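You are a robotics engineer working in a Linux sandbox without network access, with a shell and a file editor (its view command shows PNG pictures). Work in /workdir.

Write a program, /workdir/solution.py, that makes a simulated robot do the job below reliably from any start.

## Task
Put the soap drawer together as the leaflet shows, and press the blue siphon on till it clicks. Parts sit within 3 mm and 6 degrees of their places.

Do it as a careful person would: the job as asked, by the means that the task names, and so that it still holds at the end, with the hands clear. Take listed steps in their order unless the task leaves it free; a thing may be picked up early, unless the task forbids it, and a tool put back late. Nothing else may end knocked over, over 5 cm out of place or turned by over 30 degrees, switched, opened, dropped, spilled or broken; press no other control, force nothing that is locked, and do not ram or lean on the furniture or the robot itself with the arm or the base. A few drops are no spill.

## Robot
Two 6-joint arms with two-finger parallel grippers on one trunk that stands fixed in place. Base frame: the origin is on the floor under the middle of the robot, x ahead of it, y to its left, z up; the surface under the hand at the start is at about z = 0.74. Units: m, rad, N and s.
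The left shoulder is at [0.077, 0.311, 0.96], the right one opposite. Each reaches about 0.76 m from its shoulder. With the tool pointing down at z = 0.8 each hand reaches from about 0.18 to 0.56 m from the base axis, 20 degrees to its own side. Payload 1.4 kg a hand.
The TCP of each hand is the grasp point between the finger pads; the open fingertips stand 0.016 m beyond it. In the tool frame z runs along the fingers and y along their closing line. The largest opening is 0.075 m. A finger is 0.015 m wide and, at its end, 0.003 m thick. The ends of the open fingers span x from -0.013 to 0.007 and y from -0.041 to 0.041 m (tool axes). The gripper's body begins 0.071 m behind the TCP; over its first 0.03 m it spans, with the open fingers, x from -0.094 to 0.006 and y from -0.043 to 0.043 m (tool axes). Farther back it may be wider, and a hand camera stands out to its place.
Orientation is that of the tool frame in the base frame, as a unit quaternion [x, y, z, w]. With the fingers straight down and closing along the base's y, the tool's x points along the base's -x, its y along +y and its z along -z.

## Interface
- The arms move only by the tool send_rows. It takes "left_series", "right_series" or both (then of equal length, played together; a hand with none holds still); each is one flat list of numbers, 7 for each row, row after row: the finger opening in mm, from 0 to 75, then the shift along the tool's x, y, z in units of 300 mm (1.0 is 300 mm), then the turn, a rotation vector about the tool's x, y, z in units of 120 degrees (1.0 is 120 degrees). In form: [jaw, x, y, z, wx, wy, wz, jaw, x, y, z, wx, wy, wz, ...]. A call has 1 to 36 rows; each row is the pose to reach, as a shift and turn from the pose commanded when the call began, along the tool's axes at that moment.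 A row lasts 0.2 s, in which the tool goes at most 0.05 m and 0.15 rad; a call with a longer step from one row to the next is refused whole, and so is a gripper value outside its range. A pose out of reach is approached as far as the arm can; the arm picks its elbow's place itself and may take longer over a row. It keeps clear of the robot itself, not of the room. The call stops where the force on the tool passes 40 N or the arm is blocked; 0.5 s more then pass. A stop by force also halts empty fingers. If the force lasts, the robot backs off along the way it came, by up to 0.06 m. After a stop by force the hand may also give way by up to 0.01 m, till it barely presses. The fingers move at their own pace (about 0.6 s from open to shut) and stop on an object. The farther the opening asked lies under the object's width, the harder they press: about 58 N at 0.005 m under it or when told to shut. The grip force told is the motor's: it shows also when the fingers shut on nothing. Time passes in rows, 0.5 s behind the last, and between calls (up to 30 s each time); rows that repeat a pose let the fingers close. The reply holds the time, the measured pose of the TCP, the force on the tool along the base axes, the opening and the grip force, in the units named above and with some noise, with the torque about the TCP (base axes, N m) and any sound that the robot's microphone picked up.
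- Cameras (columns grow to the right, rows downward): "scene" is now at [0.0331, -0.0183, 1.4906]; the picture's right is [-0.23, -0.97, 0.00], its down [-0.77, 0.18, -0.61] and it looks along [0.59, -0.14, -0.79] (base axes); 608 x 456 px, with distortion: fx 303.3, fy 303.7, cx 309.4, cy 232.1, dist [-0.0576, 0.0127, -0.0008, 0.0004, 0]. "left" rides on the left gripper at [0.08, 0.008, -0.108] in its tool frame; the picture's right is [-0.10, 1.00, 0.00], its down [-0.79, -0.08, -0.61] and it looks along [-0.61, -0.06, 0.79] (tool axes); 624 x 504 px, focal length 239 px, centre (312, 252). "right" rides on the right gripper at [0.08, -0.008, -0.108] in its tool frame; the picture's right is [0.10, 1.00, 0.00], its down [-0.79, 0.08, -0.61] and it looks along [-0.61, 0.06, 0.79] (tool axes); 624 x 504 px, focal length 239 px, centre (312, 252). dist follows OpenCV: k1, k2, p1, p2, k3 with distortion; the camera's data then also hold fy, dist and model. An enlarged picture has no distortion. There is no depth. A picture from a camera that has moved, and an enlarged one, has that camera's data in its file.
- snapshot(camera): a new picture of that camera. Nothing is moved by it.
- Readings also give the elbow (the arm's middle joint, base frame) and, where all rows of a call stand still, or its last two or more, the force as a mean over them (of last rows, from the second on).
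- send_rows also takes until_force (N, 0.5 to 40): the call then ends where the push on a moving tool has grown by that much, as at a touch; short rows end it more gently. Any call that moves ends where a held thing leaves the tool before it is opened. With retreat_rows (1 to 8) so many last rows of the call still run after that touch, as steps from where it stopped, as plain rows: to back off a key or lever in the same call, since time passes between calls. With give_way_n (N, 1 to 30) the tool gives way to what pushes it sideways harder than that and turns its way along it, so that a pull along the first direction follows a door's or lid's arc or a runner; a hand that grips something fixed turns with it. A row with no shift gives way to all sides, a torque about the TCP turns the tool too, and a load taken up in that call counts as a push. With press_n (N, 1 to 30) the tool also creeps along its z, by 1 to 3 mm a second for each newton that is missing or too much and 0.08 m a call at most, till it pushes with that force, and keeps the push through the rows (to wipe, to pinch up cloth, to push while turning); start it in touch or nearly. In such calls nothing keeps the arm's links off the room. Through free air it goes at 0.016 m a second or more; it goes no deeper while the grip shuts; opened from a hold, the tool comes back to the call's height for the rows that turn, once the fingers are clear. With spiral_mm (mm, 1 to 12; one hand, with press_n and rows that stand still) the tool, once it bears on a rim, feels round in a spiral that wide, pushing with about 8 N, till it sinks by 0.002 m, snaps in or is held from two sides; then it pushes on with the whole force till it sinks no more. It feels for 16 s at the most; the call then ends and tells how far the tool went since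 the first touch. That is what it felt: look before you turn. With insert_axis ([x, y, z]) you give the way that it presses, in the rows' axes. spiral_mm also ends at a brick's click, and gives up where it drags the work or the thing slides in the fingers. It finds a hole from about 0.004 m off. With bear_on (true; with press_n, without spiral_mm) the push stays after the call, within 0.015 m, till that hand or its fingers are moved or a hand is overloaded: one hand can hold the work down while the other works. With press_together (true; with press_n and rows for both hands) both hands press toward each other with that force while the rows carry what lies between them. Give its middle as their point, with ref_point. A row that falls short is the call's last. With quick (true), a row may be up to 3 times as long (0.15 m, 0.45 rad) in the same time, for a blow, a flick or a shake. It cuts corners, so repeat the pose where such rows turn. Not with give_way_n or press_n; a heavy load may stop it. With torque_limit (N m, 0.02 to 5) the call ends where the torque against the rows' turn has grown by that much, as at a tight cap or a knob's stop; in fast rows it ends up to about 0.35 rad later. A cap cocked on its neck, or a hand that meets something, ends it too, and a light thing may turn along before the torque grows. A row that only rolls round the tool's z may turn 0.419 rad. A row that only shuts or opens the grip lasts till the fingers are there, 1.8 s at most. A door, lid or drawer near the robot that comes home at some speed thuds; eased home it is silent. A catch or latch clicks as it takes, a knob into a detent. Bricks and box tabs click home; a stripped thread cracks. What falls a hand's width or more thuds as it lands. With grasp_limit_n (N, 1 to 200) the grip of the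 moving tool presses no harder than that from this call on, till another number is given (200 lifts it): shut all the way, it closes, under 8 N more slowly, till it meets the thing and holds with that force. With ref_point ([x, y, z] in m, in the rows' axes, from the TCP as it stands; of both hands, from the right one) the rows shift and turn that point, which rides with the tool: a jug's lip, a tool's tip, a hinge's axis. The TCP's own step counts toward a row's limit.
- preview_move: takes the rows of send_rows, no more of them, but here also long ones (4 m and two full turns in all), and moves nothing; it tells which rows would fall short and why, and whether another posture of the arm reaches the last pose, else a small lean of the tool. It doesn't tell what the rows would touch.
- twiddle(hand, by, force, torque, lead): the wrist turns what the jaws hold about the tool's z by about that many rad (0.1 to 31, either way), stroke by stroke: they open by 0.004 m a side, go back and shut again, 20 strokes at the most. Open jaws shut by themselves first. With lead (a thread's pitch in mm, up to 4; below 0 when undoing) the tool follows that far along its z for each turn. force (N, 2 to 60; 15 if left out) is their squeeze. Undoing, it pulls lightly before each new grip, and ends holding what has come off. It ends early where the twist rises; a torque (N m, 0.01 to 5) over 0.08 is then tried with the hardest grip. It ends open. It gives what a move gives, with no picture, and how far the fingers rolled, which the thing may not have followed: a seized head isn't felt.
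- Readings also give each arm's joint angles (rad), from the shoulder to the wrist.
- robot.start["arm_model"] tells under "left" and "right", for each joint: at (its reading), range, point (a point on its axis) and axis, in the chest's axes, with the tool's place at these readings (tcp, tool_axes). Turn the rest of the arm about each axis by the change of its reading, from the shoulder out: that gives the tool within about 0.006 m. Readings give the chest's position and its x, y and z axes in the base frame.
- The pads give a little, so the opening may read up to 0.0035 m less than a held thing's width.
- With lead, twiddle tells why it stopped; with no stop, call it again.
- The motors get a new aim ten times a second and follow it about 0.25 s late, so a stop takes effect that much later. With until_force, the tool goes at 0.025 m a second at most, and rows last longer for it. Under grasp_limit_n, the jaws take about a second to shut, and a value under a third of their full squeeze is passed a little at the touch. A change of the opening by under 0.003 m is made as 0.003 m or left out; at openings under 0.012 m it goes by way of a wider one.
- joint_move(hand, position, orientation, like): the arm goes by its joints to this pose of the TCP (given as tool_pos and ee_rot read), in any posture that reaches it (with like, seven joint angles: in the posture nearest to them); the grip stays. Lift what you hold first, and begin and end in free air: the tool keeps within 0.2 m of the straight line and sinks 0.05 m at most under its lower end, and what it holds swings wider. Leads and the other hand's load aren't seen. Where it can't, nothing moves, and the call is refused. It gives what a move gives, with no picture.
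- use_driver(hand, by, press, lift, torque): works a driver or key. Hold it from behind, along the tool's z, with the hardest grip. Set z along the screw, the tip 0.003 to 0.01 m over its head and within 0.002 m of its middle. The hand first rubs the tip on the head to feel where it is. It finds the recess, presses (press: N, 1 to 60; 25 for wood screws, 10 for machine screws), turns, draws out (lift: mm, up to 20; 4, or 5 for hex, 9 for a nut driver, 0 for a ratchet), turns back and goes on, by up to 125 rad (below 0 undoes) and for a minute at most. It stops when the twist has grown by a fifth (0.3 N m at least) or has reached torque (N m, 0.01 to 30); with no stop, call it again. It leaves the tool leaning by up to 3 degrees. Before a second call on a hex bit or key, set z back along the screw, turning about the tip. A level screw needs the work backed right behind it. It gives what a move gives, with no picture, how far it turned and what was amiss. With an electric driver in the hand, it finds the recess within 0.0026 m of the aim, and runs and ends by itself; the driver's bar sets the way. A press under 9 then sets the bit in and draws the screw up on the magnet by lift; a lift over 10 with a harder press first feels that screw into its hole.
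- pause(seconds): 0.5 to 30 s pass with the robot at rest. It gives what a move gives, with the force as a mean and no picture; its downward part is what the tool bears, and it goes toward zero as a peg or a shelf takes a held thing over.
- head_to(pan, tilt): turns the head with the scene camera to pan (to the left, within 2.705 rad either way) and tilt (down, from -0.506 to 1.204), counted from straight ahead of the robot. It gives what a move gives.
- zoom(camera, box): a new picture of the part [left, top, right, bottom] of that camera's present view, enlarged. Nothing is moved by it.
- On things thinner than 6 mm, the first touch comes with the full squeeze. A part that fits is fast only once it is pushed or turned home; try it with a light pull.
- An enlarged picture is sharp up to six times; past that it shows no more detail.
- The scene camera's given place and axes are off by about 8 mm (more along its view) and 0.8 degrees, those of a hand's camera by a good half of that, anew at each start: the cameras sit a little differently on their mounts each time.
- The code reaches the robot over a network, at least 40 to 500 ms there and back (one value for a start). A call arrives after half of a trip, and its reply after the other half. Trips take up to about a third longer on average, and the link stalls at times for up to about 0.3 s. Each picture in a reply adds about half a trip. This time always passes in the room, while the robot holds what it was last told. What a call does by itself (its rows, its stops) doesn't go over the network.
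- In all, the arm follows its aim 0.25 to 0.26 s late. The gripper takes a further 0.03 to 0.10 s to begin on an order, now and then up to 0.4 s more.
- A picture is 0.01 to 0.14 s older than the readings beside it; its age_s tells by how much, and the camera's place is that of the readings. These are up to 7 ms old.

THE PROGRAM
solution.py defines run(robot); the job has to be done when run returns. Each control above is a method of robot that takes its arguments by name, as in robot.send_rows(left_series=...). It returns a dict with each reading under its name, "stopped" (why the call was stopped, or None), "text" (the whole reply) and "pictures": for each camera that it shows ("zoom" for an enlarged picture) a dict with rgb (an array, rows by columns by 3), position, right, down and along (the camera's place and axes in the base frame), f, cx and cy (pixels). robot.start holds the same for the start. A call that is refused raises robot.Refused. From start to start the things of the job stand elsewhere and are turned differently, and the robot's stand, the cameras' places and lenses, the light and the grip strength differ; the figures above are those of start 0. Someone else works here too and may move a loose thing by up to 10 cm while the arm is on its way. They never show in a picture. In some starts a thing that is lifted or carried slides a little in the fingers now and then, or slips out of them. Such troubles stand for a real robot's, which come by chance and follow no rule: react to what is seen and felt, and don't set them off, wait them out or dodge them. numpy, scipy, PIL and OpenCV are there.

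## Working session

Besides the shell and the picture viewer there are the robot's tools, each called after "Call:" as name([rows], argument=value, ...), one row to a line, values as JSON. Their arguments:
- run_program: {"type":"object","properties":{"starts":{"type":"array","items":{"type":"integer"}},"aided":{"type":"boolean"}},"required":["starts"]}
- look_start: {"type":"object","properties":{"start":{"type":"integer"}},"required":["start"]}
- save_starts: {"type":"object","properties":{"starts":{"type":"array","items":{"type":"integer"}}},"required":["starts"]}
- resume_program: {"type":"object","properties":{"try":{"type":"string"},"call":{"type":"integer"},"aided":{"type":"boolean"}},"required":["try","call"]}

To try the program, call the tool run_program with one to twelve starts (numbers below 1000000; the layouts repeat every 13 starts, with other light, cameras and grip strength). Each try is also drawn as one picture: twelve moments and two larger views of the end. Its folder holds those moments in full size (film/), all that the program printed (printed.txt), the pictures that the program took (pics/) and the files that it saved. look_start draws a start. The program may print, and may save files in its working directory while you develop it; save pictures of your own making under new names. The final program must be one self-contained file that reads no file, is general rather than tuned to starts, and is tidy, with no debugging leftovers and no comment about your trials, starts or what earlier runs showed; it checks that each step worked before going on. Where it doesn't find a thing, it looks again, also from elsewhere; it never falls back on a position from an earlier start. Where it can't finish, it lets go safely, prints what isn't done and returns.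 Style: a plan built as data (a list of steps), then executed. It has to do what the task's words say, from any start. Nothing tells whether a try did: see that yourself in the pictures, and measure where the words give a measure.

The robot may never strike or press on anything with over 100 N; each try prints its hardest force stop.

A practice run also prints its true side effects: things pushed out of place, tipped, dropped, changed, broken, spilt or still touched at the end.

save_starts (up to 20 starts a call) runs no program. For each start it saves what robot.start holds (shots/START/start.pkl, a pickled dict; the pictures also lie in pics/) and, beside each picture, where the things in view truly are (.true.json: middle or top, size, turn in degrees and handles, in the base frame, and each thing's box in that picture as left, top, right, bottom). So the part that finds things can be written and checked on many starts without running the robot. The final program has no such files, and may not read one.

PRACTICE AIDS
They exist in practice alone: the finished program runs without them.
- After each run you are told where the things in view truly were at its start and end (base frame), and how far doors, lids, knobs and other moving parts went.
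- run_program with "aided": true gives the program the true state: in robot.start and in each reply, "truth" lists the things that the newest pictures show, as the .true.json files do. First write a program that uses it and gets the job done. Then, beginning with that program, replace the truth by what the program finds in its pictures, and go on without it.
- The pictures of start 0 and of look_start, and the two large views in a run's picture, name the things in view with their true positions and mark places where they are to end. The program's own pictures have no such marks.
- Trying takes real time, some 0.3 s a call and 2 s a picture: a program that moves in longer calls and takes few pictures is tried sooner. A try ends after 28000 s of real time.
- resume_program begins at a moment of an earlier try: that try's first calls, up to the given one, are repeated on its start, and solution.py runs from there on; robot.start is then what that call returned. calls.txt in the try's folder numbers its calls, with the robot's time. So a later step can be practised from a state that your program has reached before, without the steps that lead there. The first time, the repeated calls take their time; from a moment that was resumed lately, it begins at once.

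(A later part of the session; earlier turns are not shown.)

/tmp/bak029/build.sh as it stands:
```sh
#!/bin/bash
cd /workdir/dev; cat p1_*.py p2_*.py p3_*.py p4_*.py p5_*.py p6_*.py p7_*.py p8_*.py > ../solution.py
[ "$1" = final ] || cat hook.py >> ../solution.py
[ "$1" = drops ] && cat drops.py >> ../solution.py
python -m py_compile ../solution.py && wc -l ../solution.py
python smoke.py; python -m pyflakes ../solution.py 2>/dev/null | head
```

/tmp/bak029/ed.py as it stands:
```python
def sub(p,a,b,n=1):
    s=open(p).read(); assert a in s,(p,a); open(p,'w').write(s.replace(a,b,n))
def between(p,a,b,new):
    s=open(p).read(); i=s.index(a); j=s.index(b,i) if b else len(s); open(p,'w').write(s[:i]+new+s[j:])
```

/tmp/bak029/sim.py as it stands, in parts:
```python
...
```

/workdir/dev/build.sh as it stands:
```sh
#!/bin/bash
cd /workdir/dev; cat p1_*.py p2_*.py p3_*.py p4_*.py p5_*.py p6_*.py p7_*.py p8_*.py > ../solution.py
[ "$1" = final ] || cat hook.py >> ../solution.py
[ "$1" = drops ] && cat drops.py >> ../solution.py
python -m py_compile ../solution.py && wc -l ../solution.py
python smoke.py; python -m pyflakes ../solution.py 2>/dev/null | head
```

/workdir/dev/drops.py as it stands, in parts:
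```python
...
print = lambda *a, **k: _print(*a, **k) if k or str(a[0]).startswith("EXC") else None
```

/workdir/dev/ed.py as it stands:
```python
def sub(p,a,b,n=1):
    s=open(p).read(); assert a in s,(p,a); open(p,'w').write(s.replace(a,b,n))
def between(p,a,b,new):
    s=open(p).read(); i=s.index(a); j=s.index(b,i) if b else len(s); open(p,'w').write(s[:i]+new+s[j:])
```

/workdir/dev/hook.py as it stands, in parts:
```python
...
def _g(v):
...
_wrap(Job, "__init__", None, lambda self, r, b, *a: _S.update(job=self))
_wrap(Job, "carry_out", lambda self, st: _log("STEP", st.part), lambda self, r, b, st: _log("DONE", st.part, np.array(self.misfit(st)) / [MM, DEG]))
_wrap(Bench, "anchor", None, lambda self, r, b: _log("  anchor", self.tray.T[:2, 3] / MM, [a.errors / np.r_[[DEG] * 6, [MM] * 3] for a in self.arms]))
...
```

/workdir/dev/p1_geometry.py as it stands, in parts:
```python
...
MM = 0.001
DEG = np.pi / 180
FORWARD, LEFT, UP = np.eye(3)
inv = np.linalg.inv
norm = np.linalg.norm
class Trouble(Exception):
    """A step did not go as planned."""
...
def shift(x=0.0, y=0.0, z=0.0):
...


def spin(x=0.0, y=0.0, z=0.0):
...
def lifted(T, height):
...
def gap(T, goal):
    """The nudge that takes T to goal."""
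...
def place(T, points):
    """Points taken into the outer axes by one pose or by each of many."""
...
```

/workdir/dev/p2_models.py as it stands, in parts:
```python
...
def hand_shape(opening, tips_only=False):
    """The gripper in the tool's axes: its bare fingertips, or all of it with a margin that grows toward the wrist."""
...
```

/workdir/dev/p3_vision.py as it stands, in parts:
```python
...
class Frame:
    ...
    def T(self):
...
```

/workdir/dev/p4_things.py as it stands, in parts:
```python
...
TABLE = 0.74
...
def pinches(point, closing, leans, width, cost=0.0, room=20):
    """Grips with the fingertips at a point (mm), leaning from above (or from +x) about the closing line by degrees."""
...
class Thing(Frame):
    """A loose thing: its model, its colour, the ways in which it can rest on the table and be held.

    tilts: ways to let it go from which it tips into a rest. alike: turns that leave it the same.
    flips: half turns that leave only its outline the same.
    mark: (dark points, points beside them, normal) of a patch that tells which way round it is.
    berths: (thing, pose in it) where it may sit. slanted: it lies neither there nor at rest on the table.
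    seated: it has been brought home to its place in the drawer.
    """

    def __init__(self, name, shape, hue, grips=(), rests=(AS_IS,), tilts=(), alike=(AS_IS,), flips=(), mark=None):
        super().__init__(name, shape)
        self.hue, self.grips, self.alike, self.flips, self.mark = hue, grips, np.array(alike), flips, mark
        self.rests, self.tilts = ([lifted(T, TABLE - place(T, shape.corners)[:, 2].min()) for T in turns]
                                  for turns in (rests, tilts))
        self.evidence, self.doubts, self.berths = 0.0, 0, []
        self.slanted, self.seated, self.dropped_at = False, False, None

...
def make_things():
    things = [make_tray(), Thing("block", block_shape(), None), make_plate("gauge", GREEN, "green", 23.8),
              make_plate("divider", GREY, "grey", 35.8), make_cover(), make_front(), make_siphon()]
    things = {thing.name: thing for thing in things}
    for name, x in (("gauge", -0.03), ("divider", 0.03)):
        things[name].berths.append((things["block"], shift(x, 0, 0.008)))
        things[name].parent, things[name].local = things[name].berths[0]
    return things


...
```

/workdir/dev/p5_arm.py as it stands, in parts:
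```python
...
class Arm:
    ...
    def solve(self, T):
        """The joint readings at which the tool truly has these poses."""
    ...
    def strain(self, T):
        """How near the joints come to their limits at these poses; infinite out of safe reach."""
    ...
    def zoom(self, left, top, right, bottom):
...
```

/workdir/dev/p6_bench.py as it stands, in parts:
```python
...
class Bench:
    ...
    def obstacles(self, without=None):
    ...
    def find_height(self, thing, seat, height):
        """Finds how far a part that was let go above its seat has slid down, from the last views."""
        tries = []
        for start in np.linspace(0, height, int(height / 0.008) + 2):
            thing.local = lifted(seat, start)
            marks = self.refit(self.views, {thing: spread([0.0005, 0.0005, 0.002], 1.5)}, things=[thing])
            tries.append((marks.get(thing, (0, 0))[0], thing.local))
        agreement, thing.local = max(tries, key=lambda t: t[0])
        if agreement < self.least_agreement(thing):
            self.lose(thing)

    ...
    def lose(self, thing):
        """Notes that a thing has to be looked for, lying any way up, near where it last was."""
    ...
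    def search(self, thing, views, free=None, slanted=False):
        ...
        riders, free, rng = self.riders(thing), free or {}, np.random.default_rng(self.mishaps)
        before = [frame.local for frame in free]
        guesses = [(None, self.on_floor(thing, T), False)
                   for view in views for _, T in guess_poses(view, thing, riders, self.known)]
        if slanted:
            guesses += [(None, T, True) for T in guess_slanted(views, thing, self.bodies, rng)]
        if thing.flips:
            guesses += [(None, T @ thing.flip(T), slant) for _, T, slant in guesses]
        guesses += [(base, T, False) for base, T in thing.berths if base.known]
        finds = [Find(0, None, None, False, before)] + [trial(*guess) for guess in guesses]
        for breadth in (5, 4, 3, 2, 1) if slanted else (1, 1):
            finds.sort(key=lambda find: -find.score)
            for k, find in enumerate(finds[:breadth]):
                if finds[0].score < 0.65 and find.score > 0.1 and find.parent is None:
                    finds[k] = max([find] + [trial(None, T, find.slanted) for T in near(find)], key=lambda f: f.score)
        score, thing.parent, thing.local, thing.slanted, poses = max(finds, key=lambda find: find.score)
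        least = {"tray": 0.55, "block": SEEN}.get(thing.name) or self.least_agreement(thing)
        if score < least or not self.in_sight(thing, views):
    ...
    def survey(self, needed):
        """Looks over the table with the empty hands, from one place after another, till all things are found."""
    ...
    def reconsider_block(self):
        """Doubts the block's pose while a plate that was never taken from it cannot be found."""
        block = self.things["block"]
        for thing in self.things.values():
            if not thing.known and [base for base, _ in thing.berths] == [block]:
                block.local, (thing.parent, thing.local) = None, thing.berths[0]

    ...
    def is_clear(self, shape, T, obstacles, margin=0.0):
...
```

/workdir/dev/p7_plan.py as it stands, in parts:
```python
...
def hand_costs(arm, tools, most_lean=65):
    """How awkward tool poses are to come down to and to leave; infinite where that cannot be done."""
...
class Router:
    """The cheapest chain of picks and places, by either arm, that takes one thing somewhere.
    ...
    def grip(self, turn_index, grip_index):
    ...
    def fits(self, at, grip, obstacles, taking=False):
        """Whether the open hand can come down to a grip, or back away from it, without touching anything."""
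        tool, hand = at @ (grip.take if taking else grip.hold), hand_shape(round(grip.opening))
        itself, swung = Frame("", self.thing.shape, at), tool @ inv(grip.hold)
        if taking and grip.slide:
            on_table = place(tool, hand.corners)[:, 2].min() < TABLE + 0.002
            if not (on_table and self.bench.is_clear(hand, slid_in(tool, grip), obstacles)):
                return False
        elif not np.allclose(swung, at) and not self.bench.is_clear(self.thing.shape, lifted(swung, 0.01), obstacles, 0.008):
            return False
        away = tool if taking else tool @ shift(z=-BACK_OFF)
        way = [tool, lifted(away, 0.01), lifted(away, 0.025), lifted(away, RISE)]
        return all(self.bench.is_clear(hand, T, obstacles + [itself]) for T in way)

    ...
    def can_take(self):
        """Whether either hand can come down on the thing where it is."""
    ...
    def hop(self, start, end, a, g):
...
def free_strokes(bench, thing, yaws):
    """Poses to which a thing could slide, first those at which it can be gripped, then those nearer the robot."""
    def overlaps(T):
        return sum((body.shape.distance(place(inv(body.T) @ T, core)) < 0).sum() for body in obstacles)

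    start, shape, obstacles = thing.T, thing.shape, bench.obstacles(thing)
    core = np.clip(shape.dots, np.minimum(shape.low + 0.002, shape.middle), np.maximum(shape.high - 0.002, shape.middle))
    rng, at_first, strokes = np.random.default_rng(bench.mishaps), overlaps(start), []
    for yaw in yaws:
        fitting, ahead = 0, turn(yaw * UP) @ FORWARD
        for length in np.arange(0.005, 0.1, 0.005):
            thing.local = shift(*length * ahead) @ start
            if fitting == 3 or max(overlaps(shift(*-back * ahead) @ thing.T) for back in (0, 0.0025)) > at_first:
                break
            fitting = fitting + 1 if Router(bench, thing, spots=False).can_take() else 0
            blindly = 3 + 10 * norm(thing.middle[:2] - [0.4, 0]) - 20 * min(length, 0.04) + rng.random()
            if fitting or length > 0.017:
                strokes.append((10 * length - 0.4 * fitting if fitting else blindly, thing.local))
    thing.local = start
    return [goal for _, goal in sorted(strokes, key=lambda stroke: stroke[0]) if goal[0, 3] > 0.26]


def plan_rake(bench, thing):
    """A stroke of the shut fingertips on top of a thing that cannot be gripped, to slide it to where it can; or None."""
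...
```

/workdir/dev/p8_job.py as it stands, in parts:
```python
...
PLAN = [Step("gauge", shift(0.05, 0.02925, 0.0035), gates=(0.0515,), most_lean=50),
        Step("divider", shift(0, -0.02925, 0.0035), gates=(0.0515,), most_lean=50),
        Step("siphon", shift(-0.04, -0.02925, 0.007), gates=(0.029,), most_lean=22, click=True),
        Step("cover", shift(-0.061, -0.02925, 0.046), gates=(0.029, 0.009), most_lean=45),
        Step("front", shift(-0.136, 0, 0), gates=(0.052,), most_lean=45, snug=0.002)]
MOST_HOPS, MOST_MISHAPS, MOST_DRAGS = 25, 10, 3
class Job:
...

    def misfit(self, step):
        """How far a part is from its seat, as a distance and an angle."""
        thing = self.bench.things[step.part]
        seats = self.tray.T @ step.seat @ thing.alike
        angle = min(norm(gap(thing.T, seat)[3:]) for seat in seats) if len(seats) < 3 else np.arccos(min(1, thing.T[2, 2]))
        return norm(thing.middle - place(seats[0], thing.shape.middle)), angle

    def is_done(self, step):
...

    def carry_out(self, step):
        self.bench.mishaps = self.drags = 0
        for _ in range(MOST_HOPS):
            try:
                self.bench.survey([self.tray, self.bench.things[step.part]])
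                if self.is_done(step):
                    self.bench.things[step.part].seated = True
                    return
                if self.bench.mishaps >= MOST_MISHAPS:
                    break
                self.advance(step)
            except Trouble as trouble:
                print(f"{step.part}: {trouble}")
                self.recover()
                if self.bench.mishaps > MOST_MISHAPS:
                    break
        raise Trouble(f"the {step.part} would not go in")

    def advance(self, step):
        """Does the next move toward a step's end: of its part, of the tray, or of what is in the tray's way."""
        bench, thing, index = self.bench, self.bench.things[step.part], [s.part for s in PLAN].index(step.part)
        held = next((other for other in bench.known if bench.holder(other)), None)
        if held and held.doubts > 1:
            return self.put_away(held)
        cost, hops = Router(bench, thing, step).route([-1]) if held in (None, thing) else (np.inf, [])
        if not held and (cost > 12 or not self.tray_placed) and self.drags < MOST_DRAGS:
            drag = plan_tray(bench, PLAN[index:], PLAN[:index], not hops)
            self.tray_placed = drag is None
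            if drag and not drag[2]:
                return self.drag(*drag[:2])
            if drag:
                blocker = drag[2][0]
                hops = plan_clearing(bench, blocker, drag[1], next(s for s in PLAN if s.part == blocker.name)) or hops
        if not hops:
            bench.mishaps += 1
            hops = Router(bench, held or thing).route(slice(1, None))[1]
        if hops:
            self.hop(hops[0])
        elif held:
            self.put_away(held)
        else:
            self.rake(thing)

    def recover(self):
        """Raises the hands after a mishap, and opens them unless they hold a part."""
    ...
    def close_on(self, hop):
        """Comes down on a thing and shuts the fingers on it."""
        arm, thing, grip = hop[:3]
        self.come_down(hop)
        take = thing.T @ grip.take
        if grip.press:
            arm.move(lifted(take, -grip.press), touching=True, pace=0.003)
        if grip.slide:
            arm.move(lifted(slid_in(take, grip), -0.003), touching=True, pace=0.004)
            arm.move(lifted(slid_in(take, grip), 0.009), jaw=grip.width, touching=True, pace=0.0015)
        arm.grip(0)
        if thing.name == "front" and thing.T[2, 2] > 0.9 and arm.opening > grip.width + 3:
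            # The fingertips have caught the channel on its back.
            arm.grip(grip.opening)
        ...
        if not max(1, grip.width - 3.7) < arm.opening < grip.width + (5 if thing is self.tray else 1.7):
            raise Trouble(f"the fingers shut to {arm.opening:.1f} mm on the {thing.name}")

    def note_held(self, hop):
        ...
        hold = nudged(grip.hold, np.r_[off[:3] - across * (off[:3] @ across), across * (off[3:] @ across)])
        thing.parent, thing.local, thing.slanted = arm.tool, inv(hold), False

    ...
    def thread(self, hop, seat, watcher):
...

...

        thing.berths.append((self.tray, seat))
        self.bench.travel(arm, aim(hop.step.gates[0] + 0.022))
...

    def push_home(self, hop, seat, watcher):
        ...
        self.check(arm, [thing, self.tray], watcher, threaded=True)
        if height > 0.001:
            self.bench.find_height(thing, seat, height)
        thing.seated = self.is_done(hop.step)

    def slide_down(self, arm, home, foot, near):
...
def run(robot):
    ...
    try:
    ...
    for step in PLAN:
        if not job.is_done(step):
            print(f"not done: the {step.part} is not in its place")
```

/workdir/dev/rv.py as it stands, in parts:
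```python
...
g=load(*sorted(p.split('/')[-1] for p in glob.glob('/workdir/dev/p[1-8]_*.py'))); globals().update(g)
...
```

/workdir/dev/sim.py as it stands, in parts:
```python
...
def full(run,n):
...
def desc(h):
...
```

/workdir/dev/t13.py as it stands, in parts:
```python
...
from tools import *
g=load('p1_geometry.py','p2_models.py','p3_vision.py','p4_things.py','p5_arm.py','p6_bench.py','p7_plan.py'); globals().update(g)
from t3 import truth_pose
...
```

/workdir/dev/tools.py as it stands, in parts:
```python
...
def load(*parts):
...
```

```bash
cd /workdir/dev; python - <<'E'
from ed import *
sub('p4_things.py','berths: (thing, pose in it) where it may sit.','berth: (thing, pose in it) where it may sit.')
sub('p4_things.py','self.evidence, self.doubts, self.berths = 0.0, 0, []','self.evidence, self.doubts, self.berth = 0.0, 0, None')
sub('p4_things.py','''        things[name].berths.append((things["block"], shift(x, 0, 0.008)))
        things[name].parent, things[name].local = things[name].berths[0]
''','''        things[name].parent, things[name].local = things[name].berth = things["block"], shift(x, 0, 0.008)
''')
sub('p6_bench.py','''        guesses += [(base, T, False) for base, T in thing.berths if base.known]
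''','''        if thing.berth and thing.berth[0].known:
            guesses.append((*thing.berth, False))
''')
sub('p6_bench.py','''            if not thing.known and [base for base, _ in thing.berths] == [block]:
                block.local, (thing.parent, thing.local) = None, thing.berths[0]''','''            if not thing.known and thing.berth and thing.berth[0] is block:
                block.local, (thing.parent, thing.local) = None, thing.berth''')
sub('p8_job.py','thing.berths.append((self.tray, seat))','thing.berth = self.tray, seat')
sub('p8_job.py','thing.slanted = arm.tool, inv(hold), False','thing.slanted, thing.berth = arm.tool, inv(hold), False, None')
sub('p8_job.py','''            raise Trouble(f"the fingers shut to''','''            if thing.parent is self.tray or thing.slanted:
                thing.berth = None
                self.bench.lose(thing)
            raise Trouble(f"the fingers shut to''')
between('p8_job.py','    def misfit(self, step):','    def carry_out','''    def sits_right(self, step):
        """Whether a part was last seen within 3 mm and 6 degrees of its seat, and has clicked if it has to."""
        thing = self.bench.things[step.part]
        if thing.parent is not self.tray or (step.click and not self.clicked):
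            return False
        seats = self.tray.T @ step.seat @ thing.alike
        angle = min(norm(gap(thing.T, seat)[3:]) for seat in seats) if len(seats) < 3 else np.arccos(min(1, thing.T[2, 2]))
        return norm(thing.middle - place(seats[0], thing.shape.middle)) < 0.003 and angle < 6 * DEG

''')
between('p8_job.py','    def carry_out','    def advance','''    def carry_out(self, step):
        thing = self.bench.things[step.part]
        self.bench.mishaps = self.drags = hops = 0
        while not thing.seated:
            hops += 1
            if hops > MOST_HOPS or self.bench.mishaps > MOST_MISHAPS:
                raise Trouble(f"the {step.part} would not go in")
            try:
                self.bench.survey([self.tray, thing])
                self.advance(step)
            except Trouble as trouble:
                print(f"{step.part}: {trouble}")
                self.recover()

''')
sub('p8_job.py','''        if height > 0.001:
            self.bench.find_height(thing, seat, height)
        thing.seated = self.is_done(hop.step)
''','''        self.bench.find_height(thing, seat, height)
        thing.seated = self.sits_right(hop.step)
''')
sub('p8_job.py','if not job.is_done(step):','if not job.bench.things[step.part].seated:')
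sub('p6_bench.py','int(height / 0.008) + 2):','int(height / 0.008 + 1.9)):')
sub('p7_plan.py','''        return all(self.bench.is_clear(hand, T, obstacles + [itself]) for T in way)''','''        return (all(self.bench.is_clear(hand, T, obstacles + [itself]) for T in way)
                and self.bench.is_clear(hand_shape(round(grip.width)), tool, obstacles))''')
sub('hook.py','np.array(self.misfit(st)) / [MM, DEG])','_g(gap(st.seat, self.bench.things[st.part].local)))')
E
grep -n 'berths' p*.py; ./build.sh;  cat > t39.py <<'E'
from sim import *
B,V=full('030_start124',31); th=B.things['gauge']; print(th.middle)
r=Router(B,th,PLAN[0]); print(np.isfinite(r.cost[0]).sum((1,2)), r.can_take())
yaws=np.arange(0,360,30)*DEG
print([ (g[:2,3]/MM).round() for g in free_strokes(B,th,yaws)[:5]], plan_rake(B,th))
for a in B.arms:
  print(a.side,[(y,l,ro) for y in range(0,360,30) for l in range(0,90,15) for ro in (0,90,180,270) if np.isfinite(hand_costs(a,(T:=shift(*th.middle+[0,0,.005])@spin(z=y*DEG)@spin(y=np.pi-l*DEG)@spin(z=ro*DEG)@shift(z=-.0164))[None],76))[0] and B.is_clear(hand_shape(0),T,B.obstacles(th))][:12])
E
python t39.py
```

```text
2158 ../solution.py
smoke ok
[ 0.2045 -0.2478  0.7415]
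[2 9] False
[] None
left []
right [(120, 30, 180), (150, 30, 90), (150, 30, 180), (150, 45, 90), (150, 45, 270), (150, 60, 90), (150, 60, 270), (180, 15, 90), (180, 15, 270), (180, 30, 90), (180, 30, 180), (180, 30, 270)]
```

```bash
cd /workdir/dev; python - <<'E'
from ed import *
sub('p7_plan.py','if goal[0, 3] > 0.26]','if goal[0, 3] > min(0.26, start[0, 3])]')
sub('t39.py','plan_rake(B,th))','desc(plan_rake(B,th)))')
E
python t39.py | head -3; ./build.sh
```

```text
[ 0.2045 -0.2478  0.7415]
[2 9] False
[array([ 189., -268.]), array([ 187., -261.]), array([ 181., -255.]), array([ 181., -281.]), array([ 187., -276.])] gauge/right lean 29>29 w0 to [ 181. -281.  742.]
2158 ../solution.py
smoke ok
```

Call:
run_program(starts=[125,126,127,128,129,130,131,132,133,134,135,136])

```text
start 125: the program ran to its end; ended at 431 s after 336 calls; force stops 0; side effects: none; picture: runs/031_start125/film.png
truly, at the start (base frame, m): soap drawer tray middle [0.49, 0.127, 0.767], turned -86.0 degrees; liquid gauge middle [0.457, -0.083, 0.785], turned -92.0 degrees; drawer divider middle [0.455, -0.143, 0.785], turned -92.0 degrees; softener cover middle [0.333, 0.365, 0.752], turned 157.0 degrees; drawer front middle [0.624, 0.036, 0.779], turned 19.0 degrees; siphon middle [0.318, 0.124, 0.749], turned 133.0 degrees; slotted block middle [0.456, -0.112, 0.753], turned -92.0 degrees
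truly, at the end (base frame, m): soap drawer tray middle [0.491, 0.127, 0.767], turned -86.0 degrees; liquid gauge middle [0.525, 0.075, 0.781], turned -86.0 degrees; drawer divider middle [0.463, 0.121, 0.781], turned -86.0 degrees; softener cover middle [0.458, 0.181, 0.798], turned -85.0 degrees; drawer front middle [0.481, 0.254, 0.78], turned -86.0 degrees; siphon middle [0.459, 0.161, 0.781], turned -151.0 degrees
siphon: the siphon is not where it was

start 126: the program ran to its end; ended at 384 s after 301 calls; force stops 0; side effects: none; picture: runs/031_start126/film.png
truly, at the start (base frame, m): soap drawer tray middle [0.42, -0.024, 0.767], turned -131.0 degrees; liquid gauge middle [0.447, -0.244, 0.785], turned -52.0 degrees; drawer divider middle [0.485, -0.291, 0.785], turned -52.0 degrees; softener cover middle [0.422, 0.175, 0.752], turned 174.0 degrees; drawer front middle [0.631, 0.287, 0.779], turned 94.0 degrees; siphon middle [0.681, -0.123, 0.749], turned 157.0 degrees; slotted block middle [0.465, -0.266, 0.753], turned -52.0 degrees
truly, at the end (base frame, m): soap drawer tray middle [0.421, -0.025, 0.767], turned -131.0 degrees; liquid gauge middle [0.407, -0.085, 0.781], turned -131.0 degrees; drawer divider middle [0.396, -0.009, 0.781], turned 49.0 degrees; softener cover middle [0.436, 0.037, 0.798], turned -131.0 degrees; drawer front middle [0.504, 0.071, 0.78], turned -131.0 degrees; siphon middle [0.422, 0.022, 0.781], turned -71.0 degrees; slotted block middle [0.465, -0.267, 0.753], turned -52.0 degrees

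start 127: the program ran to its end; ended at 595 s after 381 calls; force stops 0; side effects: none; picture: runs/031_start127/film.png
truly, at the start (base frame, m): soap drawer tray middle [0.599, -0.033, 0.767], turned 68.0 degrees; liquid gauge middle [0.422, -0.277, 0.785], turned -112.0 degrees; drawer divider middle [0.4, -0.333, 0.785], turned -112.0 degrees; softener cover middle [0.411, -0.003, 0.752], turned -61.0 degrees; drawer front middle [0.543, 0.212, 0.779], turned 53.0 degrees; siphon middle [0.649, -0.245, 0.749], turned -23.0 degrees; slotted block middle [0.412, -0.303, 0.753], turned -112.0 degrees
truly, at the end (base frame, m): soap drawer tray middle [0.414, -0.048, 0.767], turned 32.0 degrees; liquid gauge middle [0.444, 0.005, 0.781], turned -148.0 degrees; drawer divider middle [0.433, -0.071, 0.781], turned -148.0 degrees; softener cover middle [0.382, -0.104, 0.798], turned 32.0 degrees; drawer front middle [0.306, -0.115, 0.78], turned 32.0 degrees; siphon middle [0.399, -0.092, 0.781], turned -80.0 degrees; slotted block middle [0.411, -0.304, 0.753], turned -112.0 degrees
siphon: the siphon is not where it was

start 128: the program ran to its end; ended at 551 s after 326 calls; force stops 0; side effects: none; picture: runs/031_start128/film.png
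truly, at the start (base frame, m): soap drawer tray middle [0.633, 0.101, 0.767], turned -78.0 degrees; liquid gauge middle [0.53, -0.188, 0.785], turned -117.0 degrees; drawer divider middle [0.502, -0.242, 0.785], turned -117.0 degrees; softener cover middle [0.47, 0.247, 0.752], turned -127.0 degrees; drawer front middle [0.433, 0.083, 0.779], turned -59.0 degrees; siphon middle [0.431, -0.047, 0.749], turned 179.0 degrees; slotted block middle [0.517, -0.214, 0.753], turned -117.0 degrees
truly, at the end (base frame, m): soap drawer tray middle [0.441, 0.007, 0.767], turned -104.0 degrees; liquid gauge middle [0.457, -0.052, 0.781], turned -104.0 degrees; drawer divider middle [0.413, 0.01, 0.781], turned -104.0 degrees; softener cover middle [0.427, 0.069, 0.798], turned -104.0 degrees; drawer front middle [0.471, 0.131, 0.78], turned -104.0 degrees; siphon middle [0.422, 0.049, 0.781], turned -28.0 degrees; slotted block middle [0.516, -0.214, 0.753], turned -117.0 degrees

start 129: the program ran to its end; ended at 411 s after 342 calls; force stops 0; side effects: none; picture: runs/031_start129/film.png
truly, at the start (base frame, m): soap drawer tray middle [0.439, 0.01, 0.767], turned 43.0 degrees; liquid gauge middle [0.452, -0.221, 0.785], turned -54.0 degrees; drawer divider middle [0.488, -0.27, 0.785], turned -54.0 degrees; softener cover middle [0.258, 0.237, 0.752], turned -127.0 degrees; drawer front middle [0.574, 0.31, 0.779], turned 101.0 degrees; siphon middle [0.409, -0.366, 0.749], turned -26.0 degrees; slotted block middle [0.469, -0.244, 0.753], turned -54.0 degrees
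truly, at the end (base frame, m): soap drawer tray middle [0.397, -0.039, 0.767], turned 30.0 degrees; liquid gauge middle [0.43, 0.013, 0.781], turned -150.0 degrees; drawer divider middle [0.415, -0.062, 0.781], turned 30.0 degrees; softener cover middle [0.363, -0.093, 0.798], turned 30.0 degrees; drawer front middle [0.287, -0.101, 0.78], turned 30.0 degrees; siphon middle [0.381, -0.082, 0.781], turned 124.0 degrees; slotted block middle [0.469, -0.245, 0.753], turned -54.0 degrees
cover: the cover is not where it was

start 130: the program ran to its end; ended at 470 s after 314 calls; force stops 0; side effects: none; picture: runs/031_start130/film.png
truly, at the start (base frame, m): soap drawer tray middle [0.547, 0.024, 0.767], turned 6.0 degrees; liquid gauge middle [0.497, -0.138, 0.785], turned -105.0 degrees; drawer divider middle [0.482, -0.197, 0.785], turned -105.0 degrees; softener cover middle [0.56, 0.213, 0.752], turned -48.0 degrees; drawer front middle [0.448, 0.189, 0.779], turned 1.0 degrees; siphon middle [0.371, -0.315, 0.749], turned 98.0 degrees
truly, at the end (base frame, m): soap drawer tray middle [0.402, 0.005, 0.767], turned 0.0 degrees; liquid gauge middle [0.456, 0.034, 0.781], turned 0.0 degrees; drawer divider middle [0.406, -0.024, 0.781], turned 0.0 degrees; softener cover middle [0.345, -0.025, 0.798], turned 1.0 degrees; drawer front middle [0.275, 0.004, 0.78], turned 0.0 degrees; siphon middle [0.366, -0.025, 0.781], turned -105.0 degrees; slotted block middle [0.49, -0.167, 0.753], turned -105.0 degrees
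cover: the cover is not where it was

start 131: the program ran to its end; ended at 474 s after 341 calls; force stops 0; side effects: none; picture: runs/031_start131/film.png
truly, at the start (base frame, m): soap drawer tray middle [0.482, -0.038, 0.767], turned 158.0 degrees; liquid gauge middle [0.535, -0.213, 0.785], turned -113.0 degrees; drawer divider middle [0.511, -0.269, 0.785], turned -113.0 degrees; softener cover middle [0.488, 0.288, 0.752], turned 137.0 degrees; drawer front middle [0.725, 0.198, 0.779], turned 4.0 degrees; siphon middle [0.631, 0.125, 0.749], turned 93.0 degrees; slotted block middle [0.524, -0.24, 0.753], turned -113.0 degrees
truly, at the end (base frame, m): soap drawer tray middle [0.37, -0.001, 0.767], turned 123.0 degrees; liquid gauge middle [0.317, 0.029, 0.781], turned -57.0 degrees; drawer divider middle [0.393, 0.018, 0.781], turned -57.0 degrees; softener cover middle [0.426, -0.034, 0.798], turned 123.0 degrees; drawer front middle [0.44, -0.108, 0.78], turned 123.0 degrees; siphon middle [0.414, -0.016, 0.781], turned 68.0 degrees; slotted block middle [0.524, -0.24, 0.753], turned -114.0 degrees
siphon: the siphon is the other way round

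start 132: the program ran to its end; ended at 535 s after 431 calls; force stops 0; side effects: none; picture: runs/031_start132/film.png
truly, at the start (base frame, m): soap drawer tray middle [0.471, -0.019, 0.767], turned -168.0 degrees; drawer divider middle [0.481, -0.303, 0.785], turned -108.0 degrees; softener cover middle [0.508, 0.193, 0.752], turned 99.0 degrees; drawer front middle [0.638, 0.162, 0.779], turned -133.0 degrees; siphon middle [0.635, -0.165, 0.749], turned 35.0 degrees; slotted block middle [0.49, -0.273, 0.753], turned -108.0 degrees
truly, at the end (base frame, m): soap drawer tray middle [0.408, 0.003, 0.767], turned -165.0 degrees; liquid gauge middle [0.363, -0.039, 0.781], turned 15.0 degrees; drawer divider middle [0.397, 0.03, 0.781], turned 15.0 degrees; softener cover middle [0.456, 0.046, 0.798], turned -165.0 degrees; drawer front middle [0.532, 0.036, 0.78], turned -165.0 degrees; siphon middle [0.435, 0.041, 0.781], turned 123.0 degrees; slotted block middle [0.49, -0.274, 0.753], turned -108.0 degrees
siphon: it slipped out of the right hand
siphon: the siphon is not where it was

start 133: the program ran to its end; ended at 317 s after 278 calls; force stops 0; side effects: none; picture: runs/031_start133/film.png
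truly, at the start (base frame, m): soap drawer tray middle [0.388, -0.025, 0.767], turned 2.0 degrees; liquid gauge middle [0.558, -0.199, 0.785], turned -56.0 degrees; drawer divider middle [0.591, -0.249, 0.785], turned -56.0 degrees; softener cover middle [0.477, 0.161, 0.752], turned -1.0 degrees; drawer front middle [0.53, 0.313, 0.779], turned 64.0 degrees; siphon middle [0.494, -0.344, 0.749], turned -136.0 degrees; slotted block middle [0.574, -0.223, 0.753], turned -56.0 degrees
truly, at the end (base frame, m): soap drawer tray middle [0.389, -0.025, 0.767], turned 2.0 degrees; liquid gauge middle [0.442, 0.007, 0.781], turned 2.0 degrees; drawer divider middle [0.394, -0.053, 0.781], turned 2.0 degrees; softener cover middle [0.334, -0.056, 0.798], turned 2.0 degrees; drawer front middle [0.262, -0.029, 0.78], turned 2.0 degrees; siphon middle [0.354, -0.055, 0.781], turned -177.0 degrees; slotted block middle [0.574, -0.223, 0.753], turned -56.0 degrees

start 134: the program ran to its end; ended at 686 s after 378 calls; force stops 0; side effects: none; picture: runs/031_start134/film.png
truly, at the start (base frame, m): soap drawer tray middle [0.55, 0.09, 0.767], turned -132.0 degrees; liquid gauge middle [0.445, -0.133, 0.785], turned -65.0 degrees; drawer divider middle [0.471, -0.187, 0.785], turned -65.0 degrees; softener cover middle [0.34, 0.254, 0.752], turned 148.0 degrees; drawer front middle [0.58, 0.353, 0.779], turned 90.0 degrees; siphon middle [0.287, 0.061, 0.749], turned -56.0 degrees; slotted block middle [0.458, -0.159, 0.753], turned -65.0 degrees
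truly, at the end (base frame, m): soap drawer tray middle [0.408, 0.052, 0.767], turned -134.0 degrees; liquid gauge middle [0.391, -0.008, 0.781], turned 46.0 degrees; drawer divider middle [0.384, 0.069, 0.781], turned -134.0 degrees; softener cover middle [0.426, 0.113, 0.798], turned -134.0 degrees; drawer front middle [0.496, 0.143, 0.78], turned -134.0 degrees; siphon middle [0.412, 0.098, 0.781], turned -30.0 degrees; slotted block middle [0.458, -0.159, 0.753], turned -65.0 degrees
front: it slipped out of the left hand

start 135: the program ran to its end; ended at 636 s after 395 calls; force stops 0; side effects: none; picture: runs/031_start135/film.png
truly, at the start (base frame, m): soap drawer tray middle [0.644, 0.073, 0.767], turned -116.0 degrees; liquid gauge middle [0.548, -0.144, 0.785], turned -103.0 degrees; drawer divider middle [0.535, -0.203, 0.785], turned -103.0 degrees; softener cover middle [0.493, 0.388, 0.752], turned -12.0 degrees; drawer front middle [0.452, 0.232, 0.779], turned 22.0 degrees; siphon middle [0.404, -0.129, 0.749], turned 0.0 degrees; slotted block middle [0.542, -0.172, 0.753], turned -103.0 degrees
truly, at the end (base frame, m): soap drawer tray middle [0.404, 0.039, 0.767], turned -46.0 degrees; liquid gauge middle [0.463, 0.02, 0.781], turned -46.0 degrees; drawer divider middle [0.386, 0.016, 0.781], turned -46.0 degrees; softener cover middle [0.344, 0.059, 0.798], turned -46.0 degrees; drawer front middle [0.316, 0.131, 0.78], turned -46.0 degrees; siphon middle [0.358, 0.044, 0.781], turned 131.0 degrees
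siphon: the siphon is the other way round

start 136: the program ran to its end; ended at 504 s after 346 calls; force stops 0; side effects: none; picture: runs/031_start136/film.png
truly, at the start (base frame, m): soap drawer tray middle [0.458, -0.087, 0.767], turned 164.0 degrees; liquid gauge middle [0.457, -0.29, 0.785], turned -83.0 degrees; drawer divider middle [0.464, -0.35, 0.785], turned -83.0 degrees; softener cover middle [0.449, 0.218, 0.752], turned 112.0 degrees; drawer front middle [0.6, 0.121, 0.779], turned -152.0 degrees; siphon middle [0.613, -0.34, 0.749], turned -45.0 degrees; slotted block middle [0.46, -0.319, 0.753], turned -83.0 degrees
truly, at the end (base frame, m): soap drawer tray middle [0.41, -0.077, 0.767], turned -124.0 degrees; liquid gauge middle [0.404, -0.138, 0.781], turned -124.0 degrees; drawer divider middle [0.383, -0.063, 0.781], turned -124.0 degrees; softener cover middle [0.419, -0.013, 0.798], turned -124.0 degrees; drawer front middle [0.482, 0.029, 0.78], turned -124.0 degrees; siphon middle [0.406, -0.03, 0.781], turned -66.0 degrees; slotted block middle [0.46, -0.319, 0.753], turned -83.0 degrees
siphon: it slipped out of the right hand
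```

```bash
cd /workdir/runs; ls 031_start125 | head -20; head -c 600 031_start125/printed.txt; tail -3 031_start125/calls.txt | cut -c1-200
```

```text
calls.txt
film
film.png
log.txt
pics
printed.txt
rec.pkl
solution.py
siphon: the siphon is not where it was
334 421.9 s zoom
335 426.7 s send_rows
336 430.8 s send_rows
```

View /workdir/runs/031_start132/film.png

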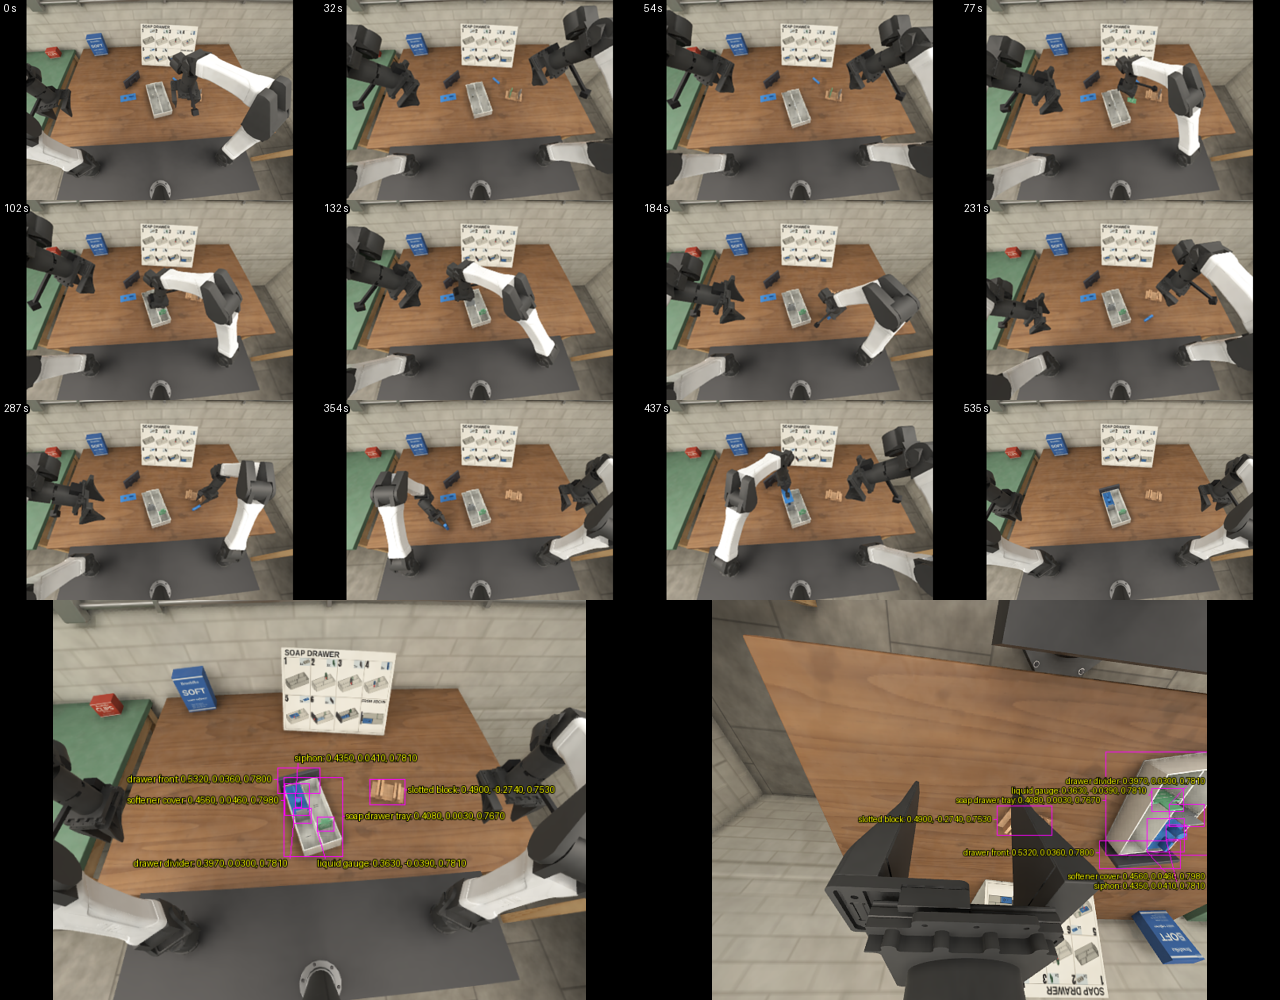

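```bash
cd /workdir; ls runs/031_start125/film runs/031_start125/pics | head -24 | tr '\n' ' '; ls shots | wc -l; ls *.png *.md *.txt 2>/dev/null | head; ls runs | awk -F_ '{print $1}' | uniq -c | head -8 | tr '\n' ' '; ls runs/001*/pics | head -20 | tr '\n' ' '
```

```text
runs/031_start125/film: 00_0s.png 01_33s.png 02_51s.png 03_76s.png 04_97s.png 05_119s.png 06_151s.png 07_182s.png 08_235s.png 09_295s.png 10_346s.png 11_431s.png  runs/031_start125/pics: 000_left.json 000_left.png 000_right.json 000_right.png 000_scene.json 000_scene.png 002_zoom.json 002_zoom.png 004_zoom.json 73
      1 001      12 003       1 004       1 005       4 006      12 007      12 011       1 012 000_left.json 000_left.png 000_right.json 000_right.png 000_scene.json 000_scene.png 001_zoom.json 001_zoom.png 002_zoom.json 002_zoom.png 003_zoom.json 003_zoom.png 004_zoom.json 004_zoom.png 005_zoom.json 005_zoom.png 006_zoom.json 006_zoom.png 007_zoom.json 007_zoom.png 
```

```bash
cd /workdir; python - <<'E'
import glob,cv2,json,numpy as np
ims=[]
for d in sorted(glob.glob('runs/003_*')):
    best=None
    for j in sorted(glob.glob(d+'/pics/*zoom.json'))[:3]:
        print(d[-8:],j[-14:],round(json.load(open(j))['f']),end='; ')
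    ims.append(cv2.imread(sorted(glob.glob(d+'/pics/*zoom.png'))[0]))
ims=[cv2.resize(i,(380,285)) for i in ims]
cv2.imwrite('/tmp/a.png',np.vstack([np.hstack(ims[k:k+4]) for k in (0,4,8)]))
E
```

```text
3_start0 /005_zoom.json 1356; 3_start1 /005_zoom.json 1216; _start10 /006_zoom.json 1443; _start10 /007_zoom.json 2390; _start10 /008_zoom.json 2441; _start11 /006_zoom.json 1191; 3_start2 /006_zoom.json 1305; 3_start2 /007_zoom.json 2178; 3_start2 /008_zoom.json 2192; 3_start3 /005_zoom.json 1393; 3_start4 /006_zoom.json 1195; 3_start5 /006_zoom.json 1397; 3_start6 /005_zoom.json 1205; 3_start6 /006_zoom.json 2005; 3_start6 /007_zoom.json 2025; 3_start7 /006_zoom.json 1365; 3_start7 /007_zoom.json 2281; 3_start7 /008_zoom.json 2264; 3_start8 /006_zoom.json 1255; 3_start9 /006_zoom.json 1434; 3_start9 /007_zoom.json 2395; 3_start9 /008_zoom.json 2409; 
```

View /tmp/a.png

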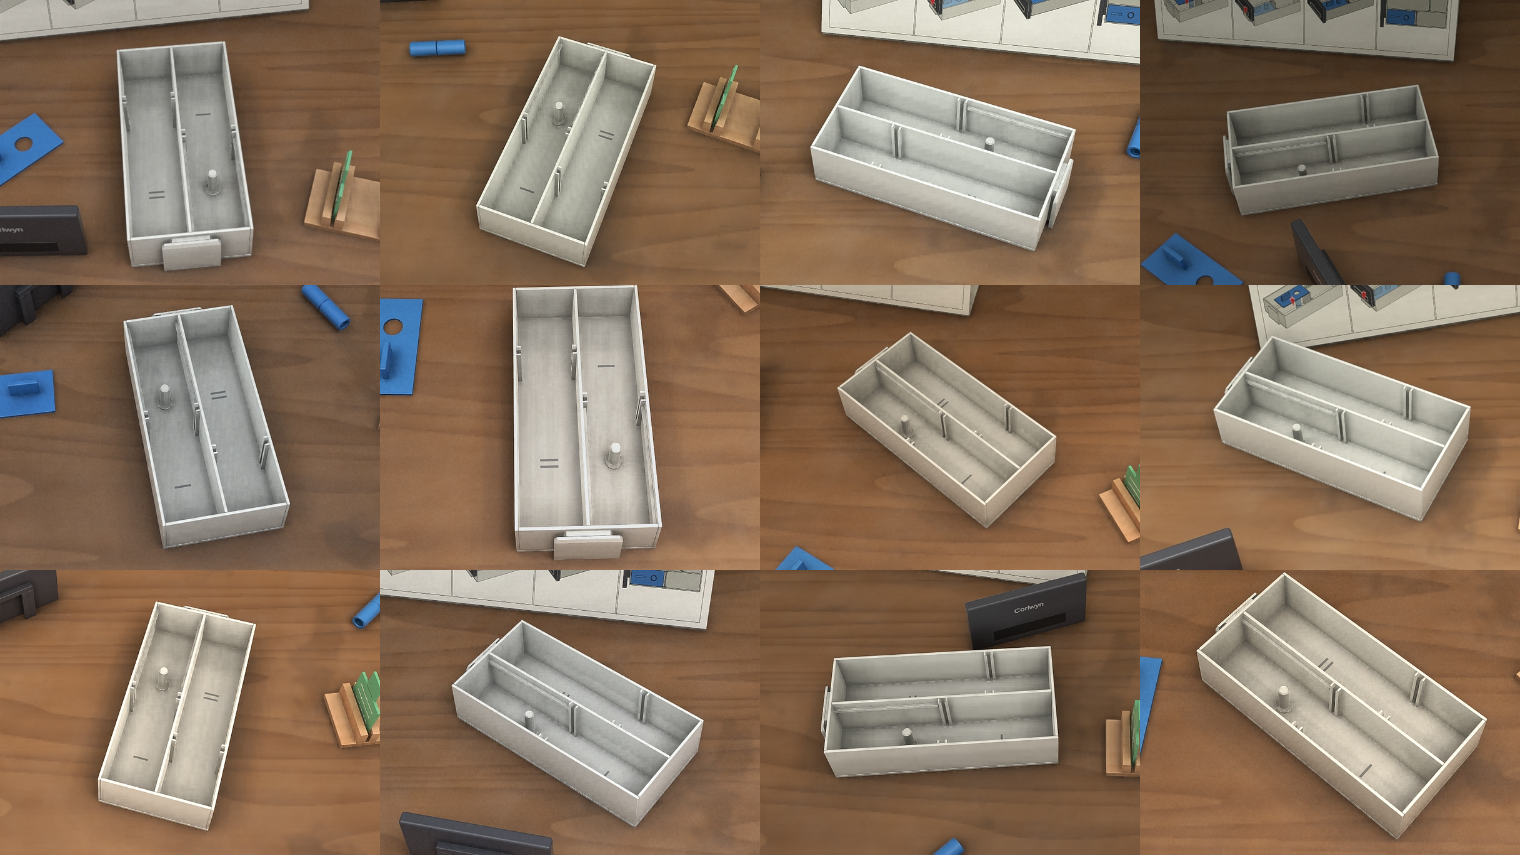

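```bash
cd /workdir; python - <<'E'
import glob,cv2,json,numpy as np
ims=[]
for d in sorted(glob.glob('runs/00[1-6]_*')):
    c=[]
    for p in sorted(glob.glob(d+'/pics/*zoom.png')):
        j=json.load(open(p[:-3]+'json'))
        if j['position'][2]>1.4:
            a=np.array(j['along']); c.append((p,j['f'],a.round(2).tolist(),round(j['cy'])))
    if c: print(d[5:],len(c),[(x[0][-12:-9],round(x[1]),x[3]) for x in c][:7])
E
```

```text
001_start0 9 [('001', 990, 461), ('002', 1893, 750), ('003', 1911, 846), ('004', 1976, 450), ('005', 2006, 548), ('006', 1365, 122), ('007', 1798, -47)]
003_start0 1 [('005', 1356, 267)]
003_start1 1 [('005', 1216, 187)]
003_start10 6 [('006', 1443, 338), ('007', 2390, -46), ('008', 2441, -54), ('009', 2154, 302), ('010', 3229, 570), ('011', 955, 546)]
003_start11 1 [('006', 1191, 357)]
003_start2 6 [('006', 1305, 170), ('007', 2178, 154), ('008', 2192, 191), ('009', 1951, 457), ('010', 2933, 504), ('011', 862, 515)]
003_start3 1 [('005', 1393, 43)]
003_start4 1 [('006', 1195, 267)]
003_start5 1 [('006', 1397, 390)]
003_start6 6 [('005', 1205, 159), ('006', 2005, 101), ('007', 2025, 77), ('008', 1814, 385), ('009', 2677, 434), ('010', 799, 496)]
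003_start7 6 [('006', 1365, 342), ('007', 2281, -14), ('008', 2264, -171), ('009', 2044, 73), ('010', 3033, 392), ('011', 901, 530)]
003_start8 1 [('006', 1255, 197)]
003_start9 6 [('006', 1434, 92), ('007', 2395, 95), ('008', 2409, -16), ('009', 2124, 473), ('010', 3227, 661), ('011', 949, 547)]
006_start0 12 [('006', 1355, 271), ('007', 1825, 194), ('008', 1821, 290), ('009', 1819, 122), ('010', 2977, -250), ('011', 896, 528), ('113', 819, 266)]
006_start3 12 [('006', 1394, 42), ('007', 1873, 342), ('008', 1879, 140), ('009', 1851, 268), ('010', 3079, 132), ('011', 924, 536), ('122', 845, 265)]
006_start6 12 [('006', 1206, 162), ('007', 1600, 152), ('008', 1618, 109), ('009', 1631, 372), ('010', 2680, 441), ('011', 798, 497), ('125', 729, 262)]
006_start9 12 [('007', 1433, 90), ('008', 1912, 146), ('009', 1927, 30), ('010', 1909, 447), ('011', 3227, 657), ('012', 949, 546), ('127', 868, 271)]
```

```bash
cd /workdir; python - <<'E'
import cv2,numpy as np
P=['001_start0/pics/001','003_start10/pics/011','003_start2/pics/011','003_start6/pics/010','003_start7/pics/011','003_start9/pics/011']
ims=[cv2.resize(cv2.imread(f'runs/{p}_zoom.png'),(500,375)) for p in P]
cv2.imwrite('/tmp/a.png',np.vstack([np.hstack(ims[k:k+3]) for k in (0,3)]))
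E
```

```text
(no output)
```

View /tmp/a.png

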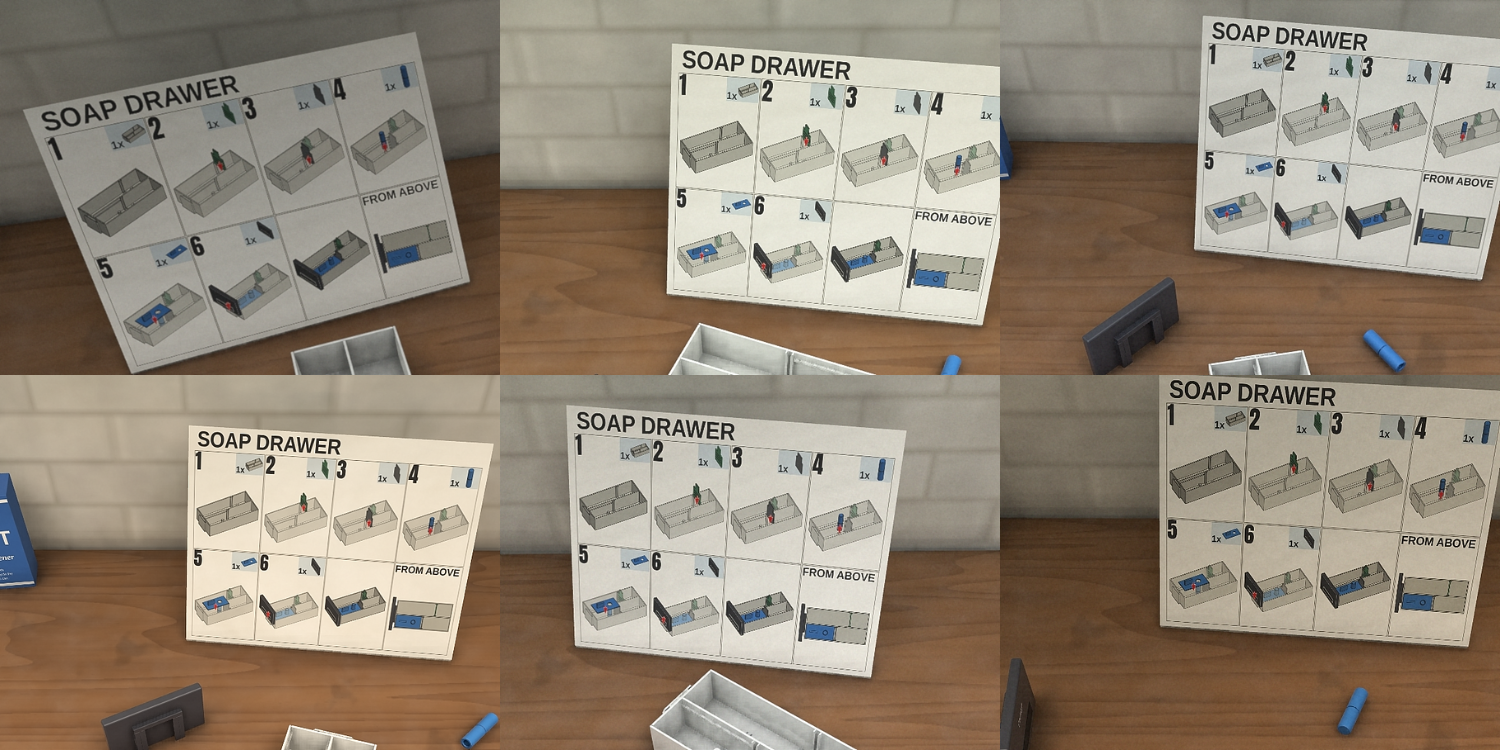

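```bash
cd /workdir/dev; cat > t40.py <<'E'
from sim import *
import collections
B,V=full('030_start122',22); tray=B.tray
for x,y in itertools.product((-95,-22,22,95),(-58.5,0,58.5)):
    ledge=x<0 and y<=0
    tray.grips+=pinches((x,y+ledge*(1.5 if y else -1.5),42),LEFT,(-60,60),3+3*ledge)
mover=Router(B,tray,spots=False)
ok=[g for g in range(len(tray.grips)) if mover.fits(tray.T,tray.grips[g],[tray])]
L=lambda g:round(np.degrees(np.arccos(-tray.grips[g].hold[2,2])))
print(collections.Counter(L(g) for g in ok))
holds=np.array([tray.grips[g].hold for g in ok])
for top in (130,145):
 for axis in (FORWARD,LEFT):
  rows=[]
  for s in (1,-1):
    r=[spin(*axis*s*a*DEG)@shift(*-tray.shape.middle) for a in np.linspace(0,top,8)]
    rows.append([lifted(T,TABLE+.07-place(T,tray.shape.corners)[:,2].min()) for T in r])
  rows=np.array(rows); res={}
  for x,y in itertools.product((.3,.38,.46,.54),(-.3,-.15,0,.15)):
    C=collections.Counter()
    for yaw in range(0,360,15):
        tools=(shift(x,y)@spin(z=yaw*DEG)@rows)[:,:,None]@holds
        st=B.arms[1].strain(tools).max(1)
        st[(tools[...,2,3]-.11*abs(tools[...,2,0])-.1*np.maximum(0,tools[...,2,2])<TABLE+.02).any(1)]=np.inf
        st[(abs(np.diff(B.arms[1].solve(tools),axis=1)).max((1,3))>.8)]=np.inf
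        for s,g in np.argwhere(np.isfinite(st)): C[L(ok[g])]+=1
    res[x,y]=dict(C)
  print(top,axis,{k:v for k,v in res.items() if v})
E
python t40.py | cut -c1-900
```

```text
Counter({25: 24, 0: 12, 45: 4})
130 [1. 0. 0.] {}
130 [0. 1. 0.] {}
145 [1. 0. 0.] {}
145 [0. 1. 0.] {}
```

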